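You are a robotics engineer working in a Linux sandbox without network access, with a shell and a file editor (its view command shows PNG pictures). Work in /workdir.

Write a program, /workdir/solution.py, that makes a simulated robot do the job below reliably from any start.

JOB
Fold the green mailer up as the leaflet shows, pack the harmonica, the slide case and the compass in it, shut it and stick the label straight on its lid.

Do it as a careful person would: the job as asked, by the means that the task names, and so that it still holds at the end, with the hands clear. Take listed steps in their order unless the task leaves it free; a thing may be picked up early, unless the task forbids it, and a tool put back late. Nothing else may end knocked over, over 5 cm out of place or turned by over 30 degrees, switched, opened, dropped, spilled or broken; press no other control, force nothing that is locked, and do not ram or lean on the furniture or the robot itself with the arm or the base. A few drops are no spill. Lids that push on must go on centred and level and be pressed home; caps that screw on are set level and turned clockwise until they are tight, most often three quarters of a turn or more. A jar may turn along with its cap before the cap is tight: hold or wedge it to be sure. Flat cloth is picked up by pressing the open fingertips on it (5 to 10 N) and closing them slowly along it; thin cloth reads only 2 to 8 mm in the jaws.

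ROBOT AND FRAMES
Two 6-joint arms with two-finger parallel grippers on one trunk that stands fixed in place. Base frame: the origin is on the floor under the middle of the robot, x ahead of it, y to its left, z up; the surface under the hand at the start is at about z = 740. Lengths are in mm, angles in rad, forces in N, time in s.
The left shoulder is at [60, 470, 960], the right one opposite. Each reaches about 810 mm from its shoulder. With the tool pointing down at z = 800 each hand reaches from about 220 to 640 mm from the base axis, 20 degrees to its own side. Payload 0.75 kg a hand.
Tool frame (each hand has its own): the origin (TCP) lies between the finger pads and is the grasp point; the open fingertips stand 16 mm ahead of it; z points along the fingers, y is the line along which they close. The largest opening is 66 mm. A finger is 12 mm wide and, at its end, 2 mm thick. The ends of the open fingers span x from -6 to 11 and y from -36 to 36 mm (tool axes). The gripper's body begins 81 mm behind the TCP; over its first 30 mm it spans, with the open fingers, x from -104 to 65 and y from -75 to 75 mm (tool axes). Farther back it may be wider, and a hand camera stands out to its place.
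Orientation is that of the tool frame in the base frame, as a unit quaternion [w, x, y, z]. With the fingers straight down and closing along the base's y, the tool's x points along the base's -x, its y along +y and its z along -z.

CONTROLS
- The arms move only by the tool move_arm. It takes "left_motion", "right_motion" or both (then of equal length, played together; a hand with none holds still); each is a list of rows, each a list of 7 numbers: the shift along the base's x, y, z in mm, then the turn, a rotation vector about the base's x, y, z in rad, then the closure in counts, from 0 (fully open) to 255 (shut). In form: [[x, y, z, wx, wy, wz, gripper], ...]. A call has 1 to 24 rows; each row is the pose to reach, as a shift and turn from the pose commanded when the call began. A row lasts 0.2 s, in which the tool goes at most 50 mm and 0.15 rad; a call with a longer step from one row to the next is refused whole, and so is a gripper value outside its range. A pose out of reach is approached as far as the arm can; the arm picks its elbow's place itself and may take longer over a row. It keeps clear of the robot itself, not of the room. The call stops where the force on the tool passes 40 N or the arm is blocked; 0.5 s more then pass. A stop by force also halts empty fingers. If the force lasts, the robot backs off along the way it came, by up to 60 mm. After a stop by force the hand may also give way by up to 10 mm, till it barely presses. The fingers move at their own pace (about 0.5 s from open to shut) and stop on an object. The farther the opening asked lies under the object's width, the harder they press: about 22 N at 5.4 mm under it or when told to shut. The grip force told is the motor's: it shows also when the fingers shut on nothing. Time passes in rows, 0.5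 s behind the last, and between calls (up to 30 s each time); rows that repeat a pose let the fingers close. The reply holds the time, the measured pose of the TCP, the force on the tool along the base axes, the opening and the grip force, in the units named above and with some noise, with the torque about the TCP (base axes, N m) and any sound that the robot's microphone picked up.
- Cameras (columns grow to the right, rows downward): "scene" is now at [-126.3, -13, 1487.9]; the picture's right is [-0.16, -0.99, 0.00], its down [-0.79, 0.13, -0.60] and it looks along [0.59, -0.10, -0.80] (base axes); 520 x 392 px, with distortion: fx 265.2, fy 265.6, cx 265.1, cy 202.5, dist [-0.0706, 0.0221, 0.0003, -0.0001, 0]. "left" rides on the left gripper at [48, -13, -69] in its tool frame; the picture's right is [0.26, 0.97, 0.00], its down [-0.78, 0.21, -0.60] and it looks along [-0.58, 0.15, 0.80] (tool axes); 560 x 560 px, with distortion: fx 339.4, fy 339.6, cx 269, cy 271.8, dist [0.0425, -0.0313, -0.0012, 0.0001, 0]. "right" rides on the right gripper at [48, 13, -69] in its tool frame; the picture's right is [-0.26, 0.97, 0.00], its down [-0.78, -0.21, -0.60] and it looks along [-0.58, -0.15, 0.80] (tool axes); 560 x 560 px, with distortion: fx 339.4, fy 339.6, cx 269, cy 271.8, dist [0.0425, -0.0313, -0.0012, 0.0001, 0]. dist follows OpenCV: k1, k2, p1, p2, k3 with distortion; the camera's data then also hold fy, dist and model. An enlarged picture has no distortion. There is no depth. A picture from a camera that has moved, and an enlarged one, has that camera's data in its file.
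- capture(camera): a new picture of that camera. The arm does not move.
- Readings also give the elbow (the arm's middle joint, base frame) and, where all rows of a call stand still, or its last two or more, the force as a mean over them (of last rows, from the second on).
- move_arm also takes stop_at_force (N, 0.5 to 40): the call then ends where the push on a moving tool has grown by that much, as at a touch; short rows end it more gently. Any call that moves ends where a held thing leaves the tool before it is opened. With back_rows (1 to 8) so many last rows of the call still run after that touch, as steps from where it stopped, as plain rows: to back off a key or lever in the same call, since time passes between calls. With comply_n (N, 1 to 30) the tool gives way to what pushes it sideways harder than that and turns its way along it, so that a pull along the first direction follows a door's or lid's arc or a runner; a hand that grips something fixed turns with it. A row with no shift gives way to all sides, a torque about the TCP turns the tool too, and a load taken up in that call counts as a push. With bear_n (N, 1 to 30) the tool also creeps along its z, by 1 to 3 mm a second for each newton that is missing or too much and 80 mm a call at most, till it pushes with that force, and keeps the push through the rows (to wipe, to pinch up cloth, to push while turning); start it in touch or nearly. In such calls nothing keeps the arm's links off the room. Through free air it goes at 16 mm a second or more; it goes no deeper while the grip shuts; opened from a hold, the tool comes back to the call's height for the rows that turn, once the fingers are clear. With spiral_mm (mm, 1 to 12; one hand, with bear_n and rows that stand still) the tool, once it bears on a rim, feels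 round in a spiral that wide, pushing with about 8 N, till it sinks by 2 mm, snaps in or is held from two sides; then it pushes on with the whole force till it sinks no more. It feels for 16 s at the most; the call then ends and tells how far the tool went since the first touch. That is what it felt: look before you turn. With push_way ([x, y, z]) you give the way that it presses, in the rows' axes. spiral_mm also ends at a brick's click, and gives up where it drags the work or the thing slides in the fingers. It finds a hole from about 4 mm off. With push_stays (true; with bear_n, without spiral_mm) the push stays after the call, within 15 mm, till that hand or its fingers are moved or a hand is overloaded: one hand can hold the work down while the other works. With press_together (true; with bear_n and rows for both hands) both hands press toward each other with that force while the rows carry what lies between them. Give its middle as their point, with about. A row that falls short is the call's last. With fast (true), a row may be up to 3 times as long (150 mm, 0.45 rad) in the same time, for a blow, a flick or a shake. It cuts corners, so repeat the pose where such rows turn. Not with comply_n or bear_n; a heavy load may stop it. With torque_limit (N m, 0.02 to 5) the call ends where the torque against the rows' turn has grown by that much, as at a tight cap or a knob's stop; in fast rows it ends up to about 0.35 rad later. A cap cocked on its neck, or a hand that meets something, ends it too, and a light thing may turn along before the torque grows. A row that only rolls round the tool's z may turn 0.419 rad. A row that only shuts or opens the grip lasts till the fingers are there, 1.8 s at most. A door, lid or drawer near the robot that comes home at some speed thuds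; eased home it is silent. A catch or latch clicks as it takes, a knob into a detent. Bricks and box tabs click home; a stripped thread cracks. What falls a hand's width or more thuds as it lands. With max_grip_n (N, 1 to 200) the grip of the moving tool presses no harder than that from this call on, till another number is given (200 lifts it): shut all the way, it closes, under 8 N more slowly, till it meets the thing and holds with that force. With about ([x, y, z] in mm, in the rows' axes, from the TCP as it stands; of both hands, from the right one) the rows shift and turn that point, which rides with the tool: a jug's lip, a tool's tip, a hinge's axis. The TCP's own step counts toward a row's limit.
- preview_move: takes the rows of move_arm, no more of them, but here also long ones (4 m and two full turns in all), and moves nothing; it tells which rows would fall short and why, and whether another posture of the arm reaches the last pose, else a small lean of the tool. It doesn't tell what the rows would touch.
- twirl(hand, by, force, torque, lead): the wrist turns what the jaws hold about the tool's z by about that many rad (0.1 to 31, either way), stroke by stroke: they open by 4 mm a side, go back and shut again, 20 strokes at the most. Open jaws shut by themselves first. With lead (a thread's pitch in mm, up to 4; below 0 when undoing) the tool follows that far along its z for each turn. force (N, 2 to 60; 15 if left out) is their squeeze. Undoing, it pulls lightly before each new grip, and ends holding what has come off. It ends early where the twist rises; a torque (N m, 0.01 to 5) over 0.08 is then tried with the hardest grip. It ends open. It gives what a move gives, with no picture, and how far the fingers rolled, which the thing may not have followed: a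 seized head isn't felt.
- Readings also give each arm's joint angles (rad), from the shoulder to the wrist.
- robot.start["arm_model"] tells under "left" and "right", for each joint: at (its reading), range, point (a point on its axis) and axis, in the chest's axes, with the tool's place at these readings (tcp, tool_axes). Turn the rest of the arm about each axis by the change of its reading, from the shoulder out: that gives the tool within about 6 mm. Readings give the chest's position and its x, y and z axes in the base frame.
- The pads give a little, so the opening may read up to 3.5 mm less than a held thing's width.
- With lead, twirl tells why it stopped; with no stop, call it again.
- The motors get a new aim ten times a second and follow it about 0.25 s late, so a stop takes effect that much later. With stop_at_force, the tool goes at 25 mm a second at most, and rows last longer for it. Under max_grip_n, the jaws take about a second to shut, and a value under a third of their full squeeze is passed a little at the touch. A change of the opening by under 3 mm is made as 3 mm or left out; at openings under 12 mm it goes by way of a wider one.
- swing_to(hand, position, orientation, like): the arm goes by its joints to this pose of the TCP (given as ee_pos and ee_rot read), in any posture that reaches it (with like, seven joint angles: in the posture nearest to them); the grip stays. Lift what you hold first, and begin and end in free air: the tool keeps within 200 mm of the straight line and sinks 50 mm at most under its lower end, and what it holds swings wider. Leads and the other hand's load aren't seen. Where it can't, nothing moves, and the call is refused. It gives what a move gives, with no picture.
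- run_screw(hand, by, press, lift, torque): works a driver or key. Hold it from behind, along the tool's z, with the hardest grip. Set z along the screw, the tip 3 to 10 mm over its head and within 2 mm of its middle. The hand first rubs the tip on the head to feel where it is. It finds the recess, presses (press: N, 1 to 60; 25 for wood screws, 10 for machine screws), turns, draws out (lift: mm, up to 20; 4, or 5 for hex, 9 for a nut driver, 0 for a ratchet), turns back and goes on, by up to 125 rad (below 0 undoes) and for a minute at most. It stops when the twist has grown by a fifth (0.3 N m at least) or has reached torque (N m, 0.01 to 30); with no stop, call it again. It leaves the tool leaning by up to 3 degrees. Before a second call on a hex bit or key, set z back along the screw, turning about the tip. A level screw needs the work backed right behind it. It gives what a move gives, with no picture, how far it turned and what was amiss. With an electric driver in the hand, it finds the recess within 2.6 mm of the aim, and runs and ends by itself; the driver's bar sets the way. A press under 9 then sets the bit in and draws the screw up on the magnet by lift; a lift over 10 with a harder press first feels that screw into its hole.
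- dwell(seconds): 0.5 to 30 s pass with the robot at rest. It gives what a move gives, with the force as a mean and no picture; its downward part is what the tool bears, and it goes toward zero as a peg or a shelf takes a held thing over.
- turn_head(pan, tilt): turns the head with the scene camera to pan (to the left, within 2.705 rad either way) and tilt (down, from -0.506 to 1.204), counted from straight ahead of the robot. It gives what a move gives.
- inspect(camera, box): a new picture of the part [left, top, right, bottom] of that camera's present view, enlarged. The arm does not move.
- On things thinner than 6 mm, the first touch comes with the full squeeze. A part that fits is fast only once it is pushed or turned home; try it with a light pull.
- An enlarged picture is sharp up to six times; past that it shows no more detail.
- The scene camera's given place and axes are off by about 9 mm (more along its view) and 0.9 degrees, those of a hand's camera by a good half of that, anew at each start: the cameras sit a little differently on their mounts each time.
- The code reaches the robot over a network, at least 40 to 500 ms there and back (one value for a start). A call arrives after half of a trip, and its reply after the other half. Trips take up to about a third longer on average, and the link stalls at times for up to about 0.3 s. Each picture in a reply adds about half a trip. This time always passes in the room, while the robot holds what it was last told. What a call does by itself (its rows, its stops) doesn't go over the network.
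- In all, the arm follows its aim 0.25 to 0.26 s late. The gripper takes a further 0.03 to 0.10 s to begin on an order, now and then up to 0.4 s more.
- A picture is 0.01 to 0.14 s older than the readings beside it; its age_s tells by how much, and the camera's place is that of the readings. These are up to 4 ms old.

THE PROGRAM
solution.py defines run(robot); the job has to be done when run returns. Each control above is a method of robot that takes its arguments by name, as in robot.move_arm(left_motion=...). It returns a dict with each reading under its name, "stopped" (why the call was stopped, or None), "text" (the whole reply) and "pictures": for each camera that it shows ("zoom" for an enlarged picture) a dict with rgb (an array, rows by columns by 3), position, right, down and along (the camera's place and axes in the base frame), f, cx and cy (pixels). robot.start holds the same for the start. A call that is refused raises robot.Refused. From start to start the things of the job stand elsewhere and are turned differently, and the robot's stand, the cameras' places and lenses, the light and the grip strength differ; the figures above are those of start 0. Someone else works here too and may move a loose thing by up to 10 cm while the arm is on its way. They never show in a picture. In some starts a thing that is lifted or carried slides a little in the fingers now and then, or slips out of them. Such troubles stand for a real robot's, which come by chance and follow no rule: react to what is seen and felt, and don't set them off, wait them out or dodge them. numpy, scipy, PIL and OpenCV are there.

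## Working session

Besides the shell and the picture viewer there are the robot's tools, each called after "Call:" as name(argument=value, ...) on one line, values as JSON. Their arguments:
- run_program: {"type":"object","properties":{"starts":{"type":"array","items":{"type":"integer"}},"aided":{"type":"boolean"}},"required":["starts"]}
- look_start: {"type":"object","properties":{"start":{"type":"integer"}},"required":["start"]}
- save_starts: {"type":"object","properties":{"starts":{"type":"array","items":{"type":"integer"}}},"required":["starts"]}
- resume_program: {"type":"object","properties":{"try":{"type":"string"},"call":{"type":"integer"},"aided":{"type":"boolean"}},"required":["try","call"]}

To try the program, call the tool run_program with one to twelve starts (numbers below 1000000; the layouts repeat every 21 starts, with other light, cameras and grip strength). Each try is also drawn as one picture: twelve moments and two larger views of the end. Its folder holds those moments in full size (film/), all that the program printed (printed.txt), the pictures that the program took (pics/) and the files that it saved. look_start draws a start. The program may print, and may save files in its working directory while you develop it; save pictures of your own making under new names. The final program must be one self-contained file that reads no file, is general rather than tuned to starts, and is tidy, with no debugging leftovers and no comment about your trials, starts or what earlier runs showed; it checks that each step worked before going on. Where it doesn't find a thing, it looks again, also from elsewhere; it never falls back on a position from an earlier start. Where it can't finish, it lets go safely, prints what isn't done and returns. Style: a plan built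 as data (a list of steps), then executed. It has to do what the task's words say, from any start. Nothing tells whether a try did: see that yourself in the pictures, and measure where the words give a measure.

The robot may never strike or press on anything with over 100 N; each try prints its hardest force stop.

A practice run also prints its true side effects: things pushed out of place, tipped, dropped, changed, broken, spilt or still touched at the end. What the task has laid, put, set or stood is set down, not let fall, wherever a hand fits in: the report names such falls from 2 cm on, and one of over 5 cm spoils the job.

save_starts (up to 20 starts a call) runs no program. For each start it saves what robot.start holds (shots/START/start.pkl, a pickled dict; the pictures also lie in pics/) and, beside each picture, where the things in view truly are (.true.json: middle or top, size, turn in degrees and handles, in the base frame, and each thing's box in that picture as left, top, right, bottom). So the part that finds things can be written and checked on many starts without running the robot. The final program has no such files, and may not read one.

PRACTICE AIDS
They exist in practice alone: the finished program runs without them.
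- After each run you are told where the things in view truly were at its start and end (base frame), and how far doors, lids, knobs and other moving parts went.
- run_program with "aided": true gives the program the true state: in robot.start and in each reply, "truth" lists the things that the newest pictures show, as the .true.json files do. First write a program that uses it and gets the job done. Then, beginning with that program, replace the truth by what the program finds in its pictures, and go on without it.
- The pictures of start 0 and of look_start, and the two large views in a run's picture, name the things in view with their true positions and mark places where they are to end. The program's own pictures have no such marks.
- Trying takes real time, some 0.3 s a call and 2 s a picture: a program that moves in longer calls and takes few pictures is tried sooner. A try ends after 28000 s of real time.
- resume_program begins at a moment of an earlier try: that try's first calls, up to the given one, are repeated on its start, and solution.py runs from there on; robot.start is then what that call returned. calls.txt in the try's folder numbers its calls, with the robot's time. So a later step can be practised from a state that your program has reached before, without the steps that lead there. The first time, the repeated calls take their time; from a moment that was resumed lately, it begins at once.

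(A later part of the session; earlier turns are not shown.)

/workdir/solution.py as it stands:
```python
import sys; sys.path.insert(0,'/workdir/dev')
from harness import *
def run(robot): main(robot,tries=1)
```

```bash
cd /workdir && for r in 017 018 019 020; do echo "== $r"; cat runs/${r}_start11/solution.py | cut -c1-210 | tail -n +4; cut -c1-170 runs/${r}_start11/printed.txt | head -14; done
```

```text
== 017
    g=Rig(robot); g.restore('/workdir/runs/013_start11/state_drag.pkl'); sync(g)
    def rp(tag):
        p,R=g.tip(h); w=g.r[h+'_width']/2
        print(tag,g.T['front wall']['now'],g.T['green mailer']['centre'][:2],g.T['green mailer']['tilt'],'w',2*w,g.r[h+'_grasp_force'],B(g,p+R@[0,w,0])[1:],B(g,p-R@[0,w,0])[1:],g.r[h+'_moment'][1])
    try:
        g.go({'left':(W(g,-200,0,120),g.goal['left'][1]),'right':(W(g,130,0,90),g.goal['right'][1])})
        h='right'; X=30
        def P(y,z,tilt,w,grip=None,F=0):
            R=lean(g,h,90,tilt,-90); return (W(g,X,y,z)+R@[0,w/2,0],R,grip if grip is not None else int(255*(1-w/66)),[0,0,-F])
        for top in (25,45):
            g.go({h:[P(-52,50,-2.5,66),P(-52,9,-2.5,66)]}); g.settle([h])
            g.go({h:[P(-52,4,-2.5,66),P(-52,4,-2.5,66,0,18)]},v=2.5); rp('down')
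            g.go({h:P(-52,4,-2.5,63,55,18)},hold=4,max_grip_n=13); rp('nip')
            for t in range(10,top+1,5):
                g.go({h:P(-52,4,t,63,55,18)},w=.04); rp('t%d'%t)
            g.look(W(g,0,-50),160)
            g.go({h:P(-52,4,t,63,0,18)},hold=2); rp('open')
            g.go({h:[P(-52,4,t,66,0),P(-52,60,t,66,0)]}); rp('off'); sync(g)
    finally: g.save()
down 0.0 [392.0, -4.0] 0 w 65.6 0.0 [-119.     0.6] [-53.4   3.3] 0.12
nip 0.1 [390.0, -4.0] 0 w 59.7 11.7 [-115.7    0.8] [-56.    3.4] -0.63
t10 13.0 [390.0, -4.0] 0 w 59.1 11.9 [-114.2   13.6] [-56.    3.6] -0.83
t15 18.3 [390.0, -4.0] 0 w 59.1 11.2 [-113.3   18.9] [-56.2   3.6] -0.85
t20 22.9 [390.0, -4.0] 0 w 57.5 12.1 [-111.2   23.1] [-57.1   3.6] -0.77
t25 27.1 [390.0, -4.0] 0 w 54.8 11.9 [-109.5   27.1] [-59.7   4.1] -0.73
  [55] right hand out of reach, approached as far as the arm can: row 1 (row 1: the arm can't take that pose from this posture; short by 0.0 mm and 0.052 rad)
Traceback (most recent call last):
  File "solution.py", line 20, in run
    g.go({h:P(-52,4,t,63,0,18)},hold=2); rp('open')
== 018
    g=Rig(robot); g.restore('/workdir/runs/013_start11/state_drag.pkl'); sync(g)
    def rp(tag):
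        p,R=g.tip(h); w=g.r[h+'_width']/2
        print(g.n,tag,g.T['front wall']['now'],g.T['green mailer']['centre'][:2],g.T['green mailer']['tilt'],'w',2*w,g.r[h+'_grasp_force'],B(g,p+R@[0,w,0])[1:],B(g,p-R@[0,w,0])[1:],g.r[h+'_ft_force'][2])
    try:
        g.go({'left':(W(g,-200,0,120),g.goal['left'][1]),'right':(W(g,130,0,90),g.goal['right'][1])})
        h='right'; X=45
        def P(y,z,tilt,w,grip=None,F=0):
            R=lean(g,h,90,tilt,-90); return (W(g,X,y,z)+R@[0,w/2,0],R,grip if grip is not None else int(255*(1-w/66)),[0,0,-F])
        g.go({h:[P(-52,50,-2.5,66),P(-52,9,-2.5,66)]}); g.settle([h])
        g.go({h:[P(-52,4,-2.5,66),P(-52,4,-2.5,66,0,20)]},v=2.5)
        g.go({h:P(-52,4,-2.5,63,55,20)},hold=4,max_grip_n=11); rp('nip')
        g.go({h:P(-52,4,32,61,55,20)},w=.06); rp('t32')
        g.go({h:P(-52,4,14,61,55,8)},w=.06); rp('t14')
        g.go({h:P(-52,4,14,61,0,8)},hold=1); rp('open'); sync(g)
        g.go({h:P(-51,4,-2,66,0,12)},w=.06); rp('back')
        for w,t in ((56,0),(50,0),(40,0),(25,0),(10,0),(4,0),(4,10),(4,20),(4,28)):
            g.go({h:P(-51,4,t,w,None,15)},w=.06,v=3); rp('w%d t%d'%(w,t))
        g.look(W(g,0,-50),160)
        g.go({h:P(-51,4,5,4,None,5)},w=.06); rp('ret')
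        g.go({h:P(-41,8,0,30)},v=5); rp('open')
        g.go({h:P(-41,90,0,30)}); rp('off')
        g.note(robot.dwell(seconds=20),'dwell'); rp('wait')
    finally: g.save()
49 nip 0.2 [392.0, -4.0] 0 w 59.4 9.4 [-114.4    0.9] [-55.    3.3] 25.7
50 t32 34.1 [392.0, -4.0] 0 w 54.5 7.5 [-103.8   33.2] [-57.6   4.3] 22.6
51 t14 12.7 [394.0, -4.0] 0 w 51.0 0.0 [-108.3   16.9] [-58.8   4.5] 3.2
52 open 12.5 [396.0, -4.0] 0 w 65.6 0.1 [-116.3   19.5] [-52.6   3.7] 2.7
53 back 12.5 [396.0, -4.0] 0 w 65.3 0.0 [-121.5    1.3] [-56.2   3.2] 9.3
54 w56 t0 12.5 [397.0, -3.0] 0 w 57.2 0.0 [-113.3    3.3] [-56.1   3. ] 21.3
55 w50 t0 13.3 [398.0, -2.0] 0 w 54.8 7.4 [-109.9    3.6] [-55.1   3.1] 20.7
56 w40 t0 14.3 [402.0, -1.0] 0 w 53.2 9.7 [-105.8    4.2] [-52.6   3.6] 22.1
57 w25 t0 15.1 [408.0, 1.0] 0 w 51.6 9.5 [-99.    4.8] [-47.4   4.2] 22.5
58 w10 t0 15.6 [415.0, 3.0] 0 w 50.5 9.5 [-92.2   5.1] [-41.7   4.3] 21.1
59 w4 t0 15.7 [419.0, 3.0] 0 w 49.7 9.9 [-87.9   4.9] [-38.3   4.5] 21.9
60 w4 t10 25.3 [419.0, 3.0] 0 w 49.7 9.7 [-86.5  13.9] [-37.6   5.2] 23.4
61 w4 t20 35.0 [419.0, 4.0] 0 w 49.7 10.0 [-83.3  22.6] [-36.5   5.9] 24.9
62 w4 t28 42.6 [419.0, 4.0] 0 w 49.7 9.9 [-79.9  29.5] [-35.8   6.6] 29.3
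== 019
    g=Rig(robot); g.resume('018_start11',67); sync(g)
    def rp(tag):
        p,R=g.tip(h)
        print(g.n,tag,g.T['front wall']['now'],g.T['green mailer']['centre'][:2],g.T['green mailer']['yaw'],g.T['green mailer']['tilt'],B(g,p)[1:],B(g,g.goal[h][0])[1:],(BR(g).T@g.r[h+'_ft_force'])[1:])
    try:
        h='right'; X=30; R=lean(g,h,-90,35,-90)
        def arc(th,r,fr=0,ft=0):
            t=np.radians(th); e=np.array([0,-np.cos(t),np.sin(t)]); n=np.array([0,np.sin(t),np.cos(t)])
            p=np.array([X,-56.5,1.4])+r*e-n*4
            return (W(g,*p),R,255,BR(g)@(-fr*e+ft*n))
        g.swing(h,W(g,X,-125,80),R)
        Rl=lean(g,'left',170,42,80)
        g.swing('left',W(g,-5,10,50),Rl)
        g.go({'left':[(W(g,-5,10,12),Rl,255)]})
        g.go({'left':[(W(g,-5,10,7),Rl),(W(g,-5,10,7),Rl,255,[0,0,-22])]},v=3); sync(g)
        g.go({h:[(W(g,X,-125,8),R,255),(W(g,X,-117,8),R)]},v=15); rp('in')
        g.go({h:[arc(17,55,2),arc(25,54,3,2),arc(35,54,3,3),arc(45,52,2,4)]},v=4); rp('45')
        for top in (60,90,110,130):
            cur=g.T['front wall']['now']
            g.go({h:[arc(t,50,0,5) for t in np.r_[np.arange(cur,top,10),top]]},v=5); rp('to %d'%top)
            if top==90:
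                g.note(robot.dwell(seconds=15),'dwell'); rp('held')
            g.go({h:[arc(t,50,0,0) for t in np.arange(top,top*.5-15,-10)]},v=6); rp('rel')
        g.note(robot.dwell(seconds=25),'dwell'); rp('wait')
    finally: g.save()
  [72] right hand out of reach, approached as far as the arm can: row 3 (row 3: the arm would meet the robot's body; short by 10.0 mm and 0.0 rad)
Traceback (most recent call last):
  File "solution.py", line 19, in run
    g.go({h:[(W(g,X,-125,8),R,255),(W(g,X,-117,8),R)]},v=15); rp('in')
    ~~~~^^^^^^^^^^^^^^^^^^^^^^^^^^^^^^^^^^^^^^^^^^^^^^^^^^^^
  File "/workdir/dev/core.py", line 120, in go
    return s.follow(P,**kw)
           ~~~~~~~~^^^^^^^^
  File "/workdir/dev/core.py", line 107, in follow
    return s.send(C,**kw)
== 020
    g=Rig(robot); g.resume('018_start11',67); sync(g)
    def rp(tag):
        p,R=g.tip(h)
        print(g.n,tag,g.T['front wall']['now'],g.T['green mailer']['centre'][:2],g.T['green mailer']['yaw'],g.T['green mailer']['tilt'],B(g,p+R@a)[1:],B(g,g.goal[h][0]+R@a)[1:],(BR(g).T@g.r[h+'_ft_force'])[1:])
    try:
        h='right'; X=45; R=BR(g)@Ry(25)@Rx(12)@tool([0,0,-1],[0,-1,0]); a=np.array([0,33,0])
        def P(y,z,F=(0,0,0)): return (W(g,X,y,z)-R@a,R,0,BR(g)@F)
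        def arc(th,r,fr=0,ft=0):
            t=np.radians(th); e=np.array([0,-np.cos(t),np.sin(t)]); n=np.array([0,np.sin(t),np.cos(t)])
            p=np.array([X,-56.5,1.4])+r*e-n*3
            return P(p[1],p[2],-fr*e+ft*n)
        g.swing(h,P(-118,80)[0],R)
        Rl=lean(g,'left',180,45,90)
        g.swing('left',W(g,-15,15,50),Rl)
        g.go({'left':[(W(g,-15,15,12),Rl,255)]})
        g.go({'left':[(W(g,-15,15,7),Rl),(W(g,-15,15,7),Rl,255,[0,0,-22])]},v=3); sync(g)
        g.go({h:[P(-118,70),P(-118,8),P(-113,8)]},v=15); rp('in')
        g.go({h:[arc(13,55,3),arc(20,55,5,2),arc(30,55,5,3),arc(45,54,3,4)]},v=4); rp('45')
        for top in (60,90,110,130):
            cur=g.T['front wall']['now']
            g.go({h:[arc(t,50,0,5) for t in np.r_[np.arange(cur,top,10),top]]},v=5); rp('to %d'%top)
            if top==90:
                g.note(robot.dwell(seconds=15),'dwell'); rp('held')
            g.go({h:[arc(t,52,0,0) for t in np.arange(top,top*.5-10,-10)]},v=6); rp('rel')
        g.note(robot.dwell(seconds=25),'dwell'); rp('wait')
    finally: g.save()
72 in 18.9 [431.0, 1.0] -90.0 0 [-115.9    7.4] [-113.    8.] [-3.6  2.1]
73 45 47.9 [431.0, 1.0] -90.0 0 [-94.   34.3] [-96.8  37.5] [-4.3 -6.5]
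74 to 60 65.2 [431.0, 1.0] -90.0 0 [-79.3  43.9] [-84.  43.] [-6.6 -3.2]
75 rel 33.1 [431.0, 1.0] -90.0 0 [-103.8   23.3] [-103.1   24.9] [0.1 2.3]
76 to 90 90.7 [431.0, 1.0] -90.0 0 [-57.   51.7] [-59.5  51.3] [-9.5  0. ]
77 held 94.9 [430.0, 1.0] -90.0 0 [-53.2  52.1] [-59.4  51.3] [-4.9  0.7]
78 rel 54.9 [430.0, 2.0] -90.0 0 [-99.6  32. ] [-98.3  32.5] [1.5 2.7]
79 to 110 113.1 [430.0, 2.0] -90.0 0 [-38.1  49.4] [-42.2  49.4] [-9.  2.]
80 rel 60.2 [430.0, 2.0] -90.0 0 [-92.   37.3] [-92.3  39.5] [ 2.2 -0.3]
81 to 130 132.1 [430.0, 2.0] -90.0 0 [-24.6  40.7] [-26.6  41.7] [-7.1  4.3]
82 rel 69.1 [430.0, 2.0] -90.0 0 [-85.   44.7] [-85.1  44.9] [ 5.2 -3.6]
83 wait 69.1 [430.0, 2.0] -90.0 0 [-86.   48.5] [-85.1  44.8] [ 2.1 -1.4]
```

```bash
cd /workdir; ls src dev; wc -l src/*
```

```text
dev:
__pycache__
blank.py
body.py
build.py
ca.py
cal.pkl
cal1.py
cal2.py
cb.py
cc.py
cd.py
core.py
data.py
dry.py
ed.py
gap.py
geo.py
harness.py
kin.py
lg.py
logs.py
model.py
opt.py
plot.py
prog.py
rect.py
rig.py
sheet.py
steps.py
sv1.py
sv2.py
t1.py
t2.py
t3.py
t4.py
t5.py
t6.py
t7.py
td.py
te.py
tf.py
tj.py
top.py
tr.sh
tv.py
tv2.py
zooms.pkl

src:
00_head.py
10_mailer.py
20_arms.py
30_vision.py
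35_calibration.py
40_things.py
50_job.py
55_survey.py
60_handling.py
65_walls.py
90_plan.py
   84 src/00_head.py
  102 src/10_mailer.py
  348 src/20_arms.py
  146 src/30_vision.py
   94 src/35_calibration.py
  139 src/40_things.py
  134 src/50_job.py
   54 src/55_survey.py
  128 src/60_handling.py
  167 src/65_walls.py
   45 src/90_plan.py
 1441 total
```

```bash
cd /workdir; cat src/00_head.py src/10_mailer.py
```

```text
"""Fold the green mailer, pack it, shut it and label it.

The job is the list PLAN at the end of this file. Lengths are in mm, forces in N; angles are in
degrees, except joint angles and the yaw of a pose (rad). A pose is (x, y, yaw) on the table.
The mailer's frame has its origin under the middle of its floor, x to the right, y towards the
lid and z up. Hand targets are poses of the fingertips.
"""
import re
from collections import namedtuple

import cv2
import numpy as np
from scipy.ndimage import map_coordinates
from scipy.optimize import least_squares
from scipy.sparse.csgraph import dijkstra
from scipy.spatial import cKDTree
from scipy.spatial.transform import Rotation

TABLE = 740.0
UP = np.array([0, 0, 1.0])
LEFT, RIGHT = -1, 1
HAND = {LEFT: "left", RIGHT: "right"}


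class Failed(Exception):
    """A step did not have its effect."""


# ---------------------------------------------------------------- rotations and frames

def unit(v):
    return np.asarray(v, float) / np.linalg.norm(v)


def spin(vector):
    """The rotation matrix of a rotation vector."""
    return cv2.Rodrigues(np.array(vector, float))[0]


def turn_between(start, end):
    return Rotation.from_matrix(end @ start.T).as_rotvec()


def rot_x(degrees):
    return spin([np.radians(degrees), 0, 0])


def rot_y(degrees):
    return spin([0, np.radians(degrees), 0])


def rot_z(degrees):
    return spin([0, 0, np.radians(degrees)])


def cos_sin(degrees):
    return np.cos(np.radians(degrees)), np.sin(np.radians(degrees))


def tool_axes(fingers, jaws):
    """The orientation whose fingers point one way and close along another."""
    z = unit(fingers)
    y = unit(np.asarray(jaws, float) - z * np.dot(jaws, z))
    return np.c_[np.cross(y, z), y, z]


def frame(pose):
    return spin([0, 0, pose[2]]), np.array([pose[0], pose[1], TABLE])


def to_world(pose, points):
    rot, origin = frame(pose)
    return np.asarray(points, float) @ rot.T + origin


def to_local(pose, points):
    rot, origin = frame(pose)
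    return (np.asarray(points, float) - origin) @ rot


def lattice(xs, ys, zs):
    return np.stack(np.meshgrid(xs, ys, zs, indexing="ij"), -1).reshape(-1, 3).astype(float)


# ---------------------------------------------------------------- the mailer as a hinged model

CARD = 2.8
Panel = namedtuple("Panel", "parent hinge outward outline")


def part(side, name):
    return HAND[side] + " " + name


def make_panels():
    def square(x0, x1, y0, y1):
        return [(x0, y0), (x1, y0), (x1, y1), (x0, y1)]

    flap = [(83, 224.5), (83, 254), (81, 263.5), (76, 271), (68.5, 276), (59, 278)]
    ear = [(95, 60.5), (148, 61), (148, 97.8), (122.5, 111.8), (95, 113.8)]
    wing = [(87, 118), (96, 118.5), (105, 123.5), (126, 147.5), (137, 164), (137, 201.5), (87, 219)]
    panels = {
        "floor": Panel(None, None, None, square(-98, 98, -56.5, 56.5)),
        "front": Panel("floor", (0, -56.5), (0, -1), square(-96, 96, -115.3, -56.5)),
        "back": Panel("floor", (0, 56.5), (0, 1), square(-96, 96, 56.5, 115)),
        "lid": Panel("back", (0, 115), (0, 1), square(-88, 88, 115, 224.5)),
        "flap": Panel("lid", (0, 224.5), (0, 1), flap + [(-x, y) for x, y in flap[::-1]]),
    }
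    for s in HAND:
        for name, parent, hinge, outline in (
                ("front ear", "front", 95, [(x, -y) for x, y in ear]),
                ("back ear", "back", 95, ear),
                ("outer", "floor", 98.2, square(98.2, 156.2, -58, 58)),
                ("rim", part(s, "outer"), 156.2, square(156.2, 163, -54, 54)),
                ("inner", part(s, "rim"), 163, [(163, -54), (220.5, -51), (220.5, 51), (163, 54)]),
                ("wing", "lid", 87, wing)):
            panels[part(s, name)] = Panel(parent, (s * hinge, 0), (s, 0), [(s * x, y) for x, y in outline])
    return {name: p._replace(outline=np.array(p.outline, float)) for name, p in panels.items()}


PANELS = make_panels()
FOLDS = [name.replace("inner", "roll") for name in PANELS if not name.endswith(("floor", "rim"))]


def borders(outline):
    """The corners, next corners and outward normals of a convex outline."""
    ends = np.roll(outline, -1, 0)
    normals = (ends - outline)[:, ::-1] * [1, -1] / np.linalg.norm(ends - outline, axis=1)[:, None]
    return outline, ends, normals * np.sign((outline[0] - outline.mean(0)) @ normals[0])


def within(outline, points):
    corners, _, normals = borders(outline)
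    return (points[:, :2] @ normals.T - (corners * normals).sum(1)).max(1) < 0


def cut_edges(outline):
    """Short pieces (start, end, outward normal) of an outline where no other panel joins it."""
    pieces = []
    for a, b, normal in zip(*borders(outline)):
        stops = np.linspace(a, b, int(np.linalg.norm(b - a) / 8) + 2)
        pieces += [(p, q, normal) for p, q in zip(stops, stops[1:])]
    pieces = np.array(pieces)
    beyond = (pieces[:, 0] + pieces[:, 1]) / 2 + 1.5 * pieces[:, 2]
    return pieces[~np.any([within(p.outline, beyond) for p in PANELS.values()], 0)]


def at_height(points, z):
    return np.concatenate([points, np.full(points.shape[:-1] + (1,), z)], -1)


def fill(outline):
    low, high = outline.min(0) + .5, outline.max(0) - .5
    points = lattice(*[np.linspace(a, b, int((b - a) / 11) + 2) for a, b in zip(low, high)], [CARD / 2])
    return np.vstack([points[within(outline, points)], at_height(outline, CARD / 2)])


CUTS = {name: cut_edges(p.outline) for name, p in PANELS.items()}
FILLS = {name: fill(p.outline) for name, p in PANELS.items()}


def fold_frames(folds):
    """Each panel's (rotation, shift) in the mailer's frame. A side's 'roll' is its rim's and
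    its inner wall's folds together."""
    frames = {"floor": (np.eye(3), np.zeros(3))}
    for name, panel in list(PANELS.items())[1:]:
        rolled = name.endswith(("rim", "inner"))
        angle = folds.get(name.split()[0] + " roll", 0) / 2 if rolled else folds.get(name, 0)
        rot = spin(np.radians(angle) * np.array([panel.outward[1], -panel.outward[0], 0]))
        hinge = np.array([*panel.hinge, CARD / 2])
        outer_rot, shift = frames[panel.parent]
        frames[name] = outer_rot @ rot, outer_rot @ (hinge - rot @ hinge) + shift
    return frames


def on_panel(folds, name, x, y, off=0):
    """Where the point (x, y) of the flat blank lies, off its middle plane towards the inside."""
    rot, shift = fold_frames(folds)[name]
    return rot @ [x, y, CARD / 2 + off] + shift


def card_points(pose, folds):
    return to_world(pose, np.vstack([FILLS[name] @ rot.T + shift
                                     for name, (rot, shift) in fold_frames(folds).items()]))
```

```bash
cd /workdir; cat src/20_arms.py
```

```text
# ---------------------------------------------------------------- the arms

TIP = np.array([2.5, 0, 16.0])
LINKS = np.array([[0, 0, 0], [59.55, 0, 300], [0, 0, 200], [0, 0, 100], [0, 0, 104.7], [0, 0, 95]])
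JOINT_ENDS = np.array([[-3.05, -1.815, .035, -3.05, -1.83, -3.05], [3.05, 1.222, 3.1, 3.05, 2.199, 3.05]])
JOINT_STIFFNESS = np.array([100, 265, 227, 60, 210, 60.0])
DOWN = np.diag([-1.0, 1, -1])
OPEN = 66
Order = namedtuple("Order", "tcp axes width")


class Aim(namedtuple("Aim", "tip axes width force", defaults=(None, (0, 0, 0)))):
    """A pose of the fingertips, the opening (None keeps it) and the force to push with."""

    def shifted(self, by):
        return self._replace(tip=np.add(self.tip, by))

    def backed(self, by):
        return self.shifted(-by * self.axes[:, 2])

    def opened(self, width):
        return self._replace(width=width)

    def pushing(self, force):
        return self._replace(force=np.multiply(force, 1.0))

    def mirrored(self, side):
        """An aim that is given for the mailer's right side, for this side."""
        flip = np.array([side, 1, 1])
        return Aim(flip * self.tip, flip[:, None] * self.axes * [1, side, 1], self.width, flip * self.force)

    def based(self, pose):
        rot = frame(pose)[0]
        return Aim(to_world(pose, self.tip), rot @ self.axes, self.width, rot @ self.force)

    def seen_from(self, pose):
        rot = frame(pose)[0]
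        return Aim(to_local(pose, self.tip), rot.T @ self.axes, self.width, rot.T @ self.force)


def shoulder(side):
    return np.array([60, -470 * side, 960.0])


def forward(side, joints):
    """TCP, tool axes, and each joint's point and axis. The joints may be a stack of postures."""
    rot, point, pivots, axes = np.eye(3), shoulder(side) + 0 * joints[..., :3], [], []
    for k, link in enumerate(LINKS):
        axis = np.array([0, 0, side] if k in (0, 3, 5) else [0, 1, 0])
        rot = rot @ Rotation.from_rotvec(joints[..., k, None] * axis).as_matrix()
        pivots.append(point)
        axes.append(rot @ axis)
        point = point + rot @ link
    return point, rot, np.stack(pivots, -2), np.stack(axes, -2)


def postures(side, aim):
    """The joints that reach an aim, with the wrist bent down and with it bent up."""
    wrist = aim.tip - aim.axes @ (TIP + [0, 0, 200]) - shoulder(side)
    upper, fore = np.hypot(59.55, 300), 300
    bend = (wrist @ wrist - upper ** 2 - fore ** 2) / (2 * upper * fore)
    if bend > 1:
        raise Failed("a place is out of reach")
    bend, crank, swivel = np.arccos(bend), np.arctan2(59.55, 300), np.arctan2(wrist[1], wrist[0])
    lift = (np.arctan2(np.hypot(*wrist[:2]), wrist[2])
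            - np.arctan2(fore * np.sin(bend), upper + fore * np.cos(bend)))
    forearm = spin([0, 0, swivel]) @ spin([0, lift + bend, 0])
    a, b, c = Rotation.from_matrix(forearm.T @ aim.axes).as_euler("ZYZ")
    return [np.array([swivel, lift - crank, bend + crank, *angles]) * [side, 1, 1, side, 1, side]
            for angles in ((a, b, c), (a - np.copysign(np.pi, a), -b, c - np.copysign(np.pi, c)))]


def freedom(side, aims, bent_up=False):
    """How many degrees the joints keep from their ends and from a straight wrist at these aims."""
    try:
        joints = np.array([postures(side, aim)[bent_up] for aim in aims])
    except Failed:
        return -90
    return np.degrees(min((joints - JOINT_ENDS[0]).min(), (JOINT_ENDS[1] - joints).min(),
                          abs(joints[:, 4]).min(), joints[:, 2].min() - .45))


def joint_lag(side, joints, heading):
    """How far weight and friction leave the joints off their command when they head that way."""
    _, axes, pivots, joint_axes = forward(side, joints)
    centres = np.vstack([.3 * pivots[1] + .7 * pivots[2], (pivots[2:5] + pivots[3:]) / 2,
                         pivots[5] + axes @ [-12, 0, -5]])
    weights = np.outer([.79, .32, .41, .115, .85], -9.81e-3 * UP)
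    upper, fore = (joint_axes[k] @ np.cross(centres[k - 1:] - pivots[k], weights[k - 1:]).sum(0) for k in (1, 2))
    sag = np.array([0, .07 + .145 * upper, .1 * fore, 0, .05, 0])
    friction = np.array([.13, .145 * upper - .09, .55, .15, .25, .2])
    return np.radians(sag - friction * heading)


def tip_slopes(side, joints):
    """How the fingertips shift with each joint, a row each."""
    tcp, axes, pivots, joint_axes = forward(side, joints)
    return np.cross(joint_axes, tcp + axes @ TIP - pivots)


class Arm:
    """One arm: its readings, the errors in them, and what it was last told."""

    def __init__(self, side, reading):
        self.side = side
        self.errors = np.zeros(12)  # six joint offsets, then the turn and the shift of the camera's mount
        self.read(reading)
        self.rest()

    @property
    def offsets(self):
        return self.errors[:6]

    def read(self, reading):
        name = HAND[self.side]
        self.joints = np.delete(reading[name + "_joint angles"], 2)
        self.tcp, self.width = np.array(reading[name + "_ee_pos"]), reading[name + "_width"]

    def true_aim(self):
        tcp, axes = forward(self.side, self.joints + self.offsets)[:2]
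        return Aim(self.tcp + tcp - forward(self.side, self.joints)[0] + axes @ TIP, axes, self.width)

    def rest(self):
        self.aim = self.true_aim()
        self.planned, self.heading, self.trim = self.joints, np.zeros(6), np.zeros(6)
        self.order = self.command(self.width)

    def command(self, width):
        joints = self.planned - joint_lag(self.side, self.planned, self.heading) + self.trim
        return Order(*forward(self.side, joints)[:2], width)

    def head_for(self, aim, steady=False):
        """The command under which the soft joints bring the fingertips to the aim and push there.
        A steady hand is not to move, so its joints' friction is left to hold it."""
        joints = min(postures(self.side, aim), key=lambda q: abs(q - self.planned).sum()) - self.offsets
        joints += tip_slopes(self.side, joints) @ aim.force / 1000 / JOINT_STIFFNESS
        self.heading = np.clip(self.heading + (joints - self.planned) / np.radians(.08), -1, 1) * (not steady)
        self.aim, self.planned, self.trim = aim, joints, .9 * self.trim
        return self.command(aim.width)

    def correct(self, error):
        """The command that takes this error out of the fingertips' place."""
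        slopes = tip_slopes(self.side, self.joints)[:3]
        for k, change in enumerate(-np.linalg.solve(slopes @ slopes.T + 400 * np.eye(3), slopes @ error)):
            if abs(change) * np.linalg.norm(slopes[k]) < .4:
                continue
            goes_on = self.heading[k] * np.sign(change) > .9
            self.trim[k] = change + (self.trim[k] if goes_on else self.joints[k] - self.planned[k])
            self.heading[k] = np.sign(change)
        return self.command(self.aim.width)


def between(start, end, share):
    """The aim or command part of the way from one to another."""
    return type(start)(*[spin(share * turn_between(a, b)) @ a if np.ndim(a) == 2 else a + share * np.subtract(b, a)
                         for a, b in zip(start, end)])


def in_rows(start, ends, step, turn):
    """Rows that lead all hands through the ends, in steps of at most that length, turn and 3 N."""
    rows = []
    for end in ends:
        sizes = [np.linalg.norm(turn_between(start[s].axes, e.axes)) / turn for s, e in end.items()]
        sizes += [np.linalg.norm(np.subtract(a, b)) / most for s in end
                  for a, b, most in zip(start[s][::3], end[s][::3], (step, 3))]
        count = max(1, int(np.ceil(max(sizes) - 1e-6)))
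        rows += [{s: between(start[s], end[s], (k + 1) / count) for s in end} for k in range(count)]
        start = end
    return rows


class Rig:
    """Both arms, moved by aims in the base frame."""

    def __init__(self, robot):
        self.robot = robot
        self.arms = {side: Arm(side, robot.start) for side in HAND}
        self.hold_still()

    def read(self, reply):
        for arm in self.arms.values():
            arm.read(reply)
        return reply

    def wait(self, seconds):
        self.read(self.robot.dwell(seconds=seconds))

    def set_order(self, arm):
        x, y, z, w = Rotation.from_matrix(arm.order.axes).as_quat()
        return self.read(self.robot.swing_to(hand=HAND[arm.side], position=arm.order.tcp.tolist(),
                                             orientation=np.array([w, x, y, z]).tolist(),
                                             like=np.insert(arm.planned, 2, 0).tolist()))

    def hold_still(self):
        """Command both hands to where they stand, which gives rows a known origin again."""
        for arm in self.arms.values():
            width = arm.order.width
            arm.rest()
            arm.aim, arm.order = arm.aim.opened(width), arm.order._replace(width=width)
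            self.set_order(arm)

    def swing(self, side, joints):
        """Go by the joints, through free air, to these true joint angles."""
        arm = self.arms[side]
        arm.planned, arm.trim = joints - arm.offsets, np.zeros(6)
        arm.heading = np.sign(arm.planned - arm.joints)
        tcp, axes = forward(side, joints)[:2]
        arm.aim, arm.order = Aim(tcp + axes @ TIP, axes, arm.order.width), arm.command(arm.order.width)
        stopped = self.set_order(arm)["stopped"]
        if stopped:
            self.hold_still()
            raise Failed(stopped)

    def send(self, rows, options):
        motions = {HAND[side] + "_motion": [
            [*(row[side].tcp - arm.order.tcp).tolist(), *turn_between(arm.order.axes, row[side].axes).tolist(),
             int(round(255 * (1 - np.clip(row[side].width / OPEN, 0, 1))))] for row in rows]
            for side, arm in self.arms.items() if side in rows[0]}
        reply = self.read(self.robot.move_arm(**motions, **options))
        for side, order in rows[-1].items():
            self.arms[side].order = order
        return reply

    def play(self, rows, **options):
        """Send rows of commands and return the replies' text. Card that slides off a finger stops
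        a call; the rows then go on."""
        said, stops = "", 0
        while rows:
            orders = {side: arm.order for side, arm in self.arms.items()}
            rows = in_rows(orders, rows, 46, .125)
            far = [k for k, row in enumerate(rows)
                   if any(np.linalg.norm(turn_between(orders[s].axes, row[s].axes)) > 1.3 for s in row)]
            count = min(24, len(rows), *far)
            reply = self.send(rows[:count], options)
            said += reply["text"]
            short = re.search(r"short by ([\d.]+) mm", reply["text"])
            if reply["stopped"] or short:
                plans = {side: dict(vars(arm)) for side, arm in self.arms.items()}
                self.hold_still()
                stops += 1
                harmless = "left the tool" in reply["stopped"] if reply["stopped"] else float(short[1]) < 5
                if stops > 6 or not harmless:
                    raise Failed(reply["stopped"] or "a place is out of reach")
                for side, arm in self.arms.items():
                    vars(arm).update({key: plans[side][key] for key in ("aim", "planned", "heading", "trim")})
                if reply["stopped"]:
                    count = int(re.search(r"row (\d+)", reply["stopped"])[1]) - 1
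                rows = [{**orders, **row} for row in rows]
            rows = rows[count:]
        return said

    def move(self, ways, step=25, turn=.11, hold=0, steady=None, **options):
        """Lead hands along equally long lists of aims, at step mm and turn rad a row at most."""
        start = {side: self.arms[side].aim for side in ways}
        ends, last = [], start
        for aims in zip(*ways.values()):
            last = {s: a.opened(last[s].width if a.width is None else a.width) for s, a in zip(ways, aims)}
            ends.append(last)
        rows = in_rows(start, ends + ends[-1:] * hold, step, turn)
        orders = [{s: self.arms[s].head_for(aim, s == steady) for s, aim in row.items()} for row in rows]
        return self.play(orders, **options)

    def settle(self, side):
        """Bring the fingertips to within a millimetre of their aim in free air."""
        arm = self.arms[side]
        for _ in range(3):
            error = arm.true_aim().tip - arm.aim.tip
            if np.linalg.norm(error) < 1:
                break
            self.play([{side: arm.correct(error)}])


# ---------------------------------------------------------------- ways through free air

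HAND_BALLS = np.array([(0, y, -93, 21) for y in range(-60, 61, 20)] + [(0, 0, z, 38) for z in range(-225, -120, 25)]
                      + [(-108, 0, -117, 29), (-85, 0, -117, 29), (-50, 0, -122, 20), (49, 0, -78, 25)])
FINGER_BALLS = np.array([(2.5, 1, 11, 7), (2, 4, -2, 11), (1, 9, -20, 18), (0, 15, -45, 25), (0, 17, -68, 24)])
ROOMY = 25


def hand_balls(width):
    """Balls (x, y, z, radius) in the tool frame that cover a hand."""
    finger = FINGER_BALLS + [0, width / 2, 0, 0]
    return np.vstack([HAND_BALLS, finger, finger * [1, -1, 1, 1]])


def arm_balls(side, joints, width, load=()):
    """Centres and radii of balls that cover an arm and its load in a stack of postures."""
    tcp, axes, pivots, _ = forward(side, joints)
    balls = np.vstack([hand_balls(width), *load])
    shares = np.linspace(0, .85, 7)[:, None]
    forearm = pivots[:, None, 2] * (1 - shares) + pivots[:, None, 4] * shares
    return (np.hstack([tcp[:, None] + balls[:, :3] @ axes.transpose(0, 2, 1), forearm]),
            np.r_[balls[:, 3], np.full(len(shares), 40)])


def free_room(tree, points):
    """How far points are from the obstacles in the tree and from the robot's trunk."""
    return np.minimum(tree.query(points, distance_upper_bound=80)[0],
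                      np.maximum(points[..., 0] - 168, points[..., 2] - 873))


class Router:
    """Finds joint postures that lead one arm clear of the table, the things, the trunk and the other arm."""

    def __init__(self, rig, side, obstacles, load=()):
        self.side, self.arm, self.load = side, rig.arms[side], load
        other = rig.arms[-side]
        centres, self.other_radii = arm_balls(-side, (other.joints + other.offsets)[None], other.width)
        self.other, self.tree = centres[0], cKDTree(obstacles)

    def room(self, joints):
        centres, radii = arm_balls(self.side, joints, self.arm.width, self.load)
        gaps = [free_room(self.tree, centres), centres[..., 2] - TABLE,
                (np.linalg.norm(centres[:, :, None] - self.other, axis=-1) - self.other_radii).min(-1)]
        return (np.min(gaps, 0) - radii).min(1)

    def leg_cost(self, start, end):
        length = np.linalg.norm((end - start) * [1, 1, 1, .4, .5, .3])
        room = self.room(np.linspace(start, end, int(length / .03) + 2))
        return .1 + length + (np.maximum(0, ROOMY - room) ** 2).sum() / 400 + 30 * (room.min() < 0)

    def stops_near(self, joints):
        tcp, axes = forward(self.side, joints)[:2]
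        aim, out = Aim(tcp + axes @ TIP, axes), np.array([0, -self.side, 0])
        for by in (70 * UP, 150 * UP, -80 * axes[:, 2], 60 * UP + 120 * out, 140 * UP + 200 * out):
            if freedom(self.side, [aim.shifted(by)], bool(joints[4] < 0)) > 2:
                yield postures(self.side, aim.shifted(by))[bool(joints[4] < 0)]

    def route(self, goal):
        start = self.arm.joints + self.arm.offsets
        if self.room(np.linspace(start, goal, 40)).min() > ROOMY:
            return [start, goal]
        stops = [start, goal, *self.stops_near(start), *self.stops_near(goal), postures(self.side, home(self.side))[0]]
        costs = np.zeros((len(stops), len(stops)))
        for i, j in zip(*np.triu_indices(len(stops), 1)):
            costs[i, j] = self.leg_cost(stops[i], stops[j])
        before = dijkstra(costs, directed=False, indices=1, return_predecessors=True)[1]
        way = [0]
        while way[-1] != 1:
            way.append(before[way[-1]])
        return [stops[k] for k in way]


def home(side):
    return Aim(np.array([280, -430.0 * side, 1000]), DOWN)
```

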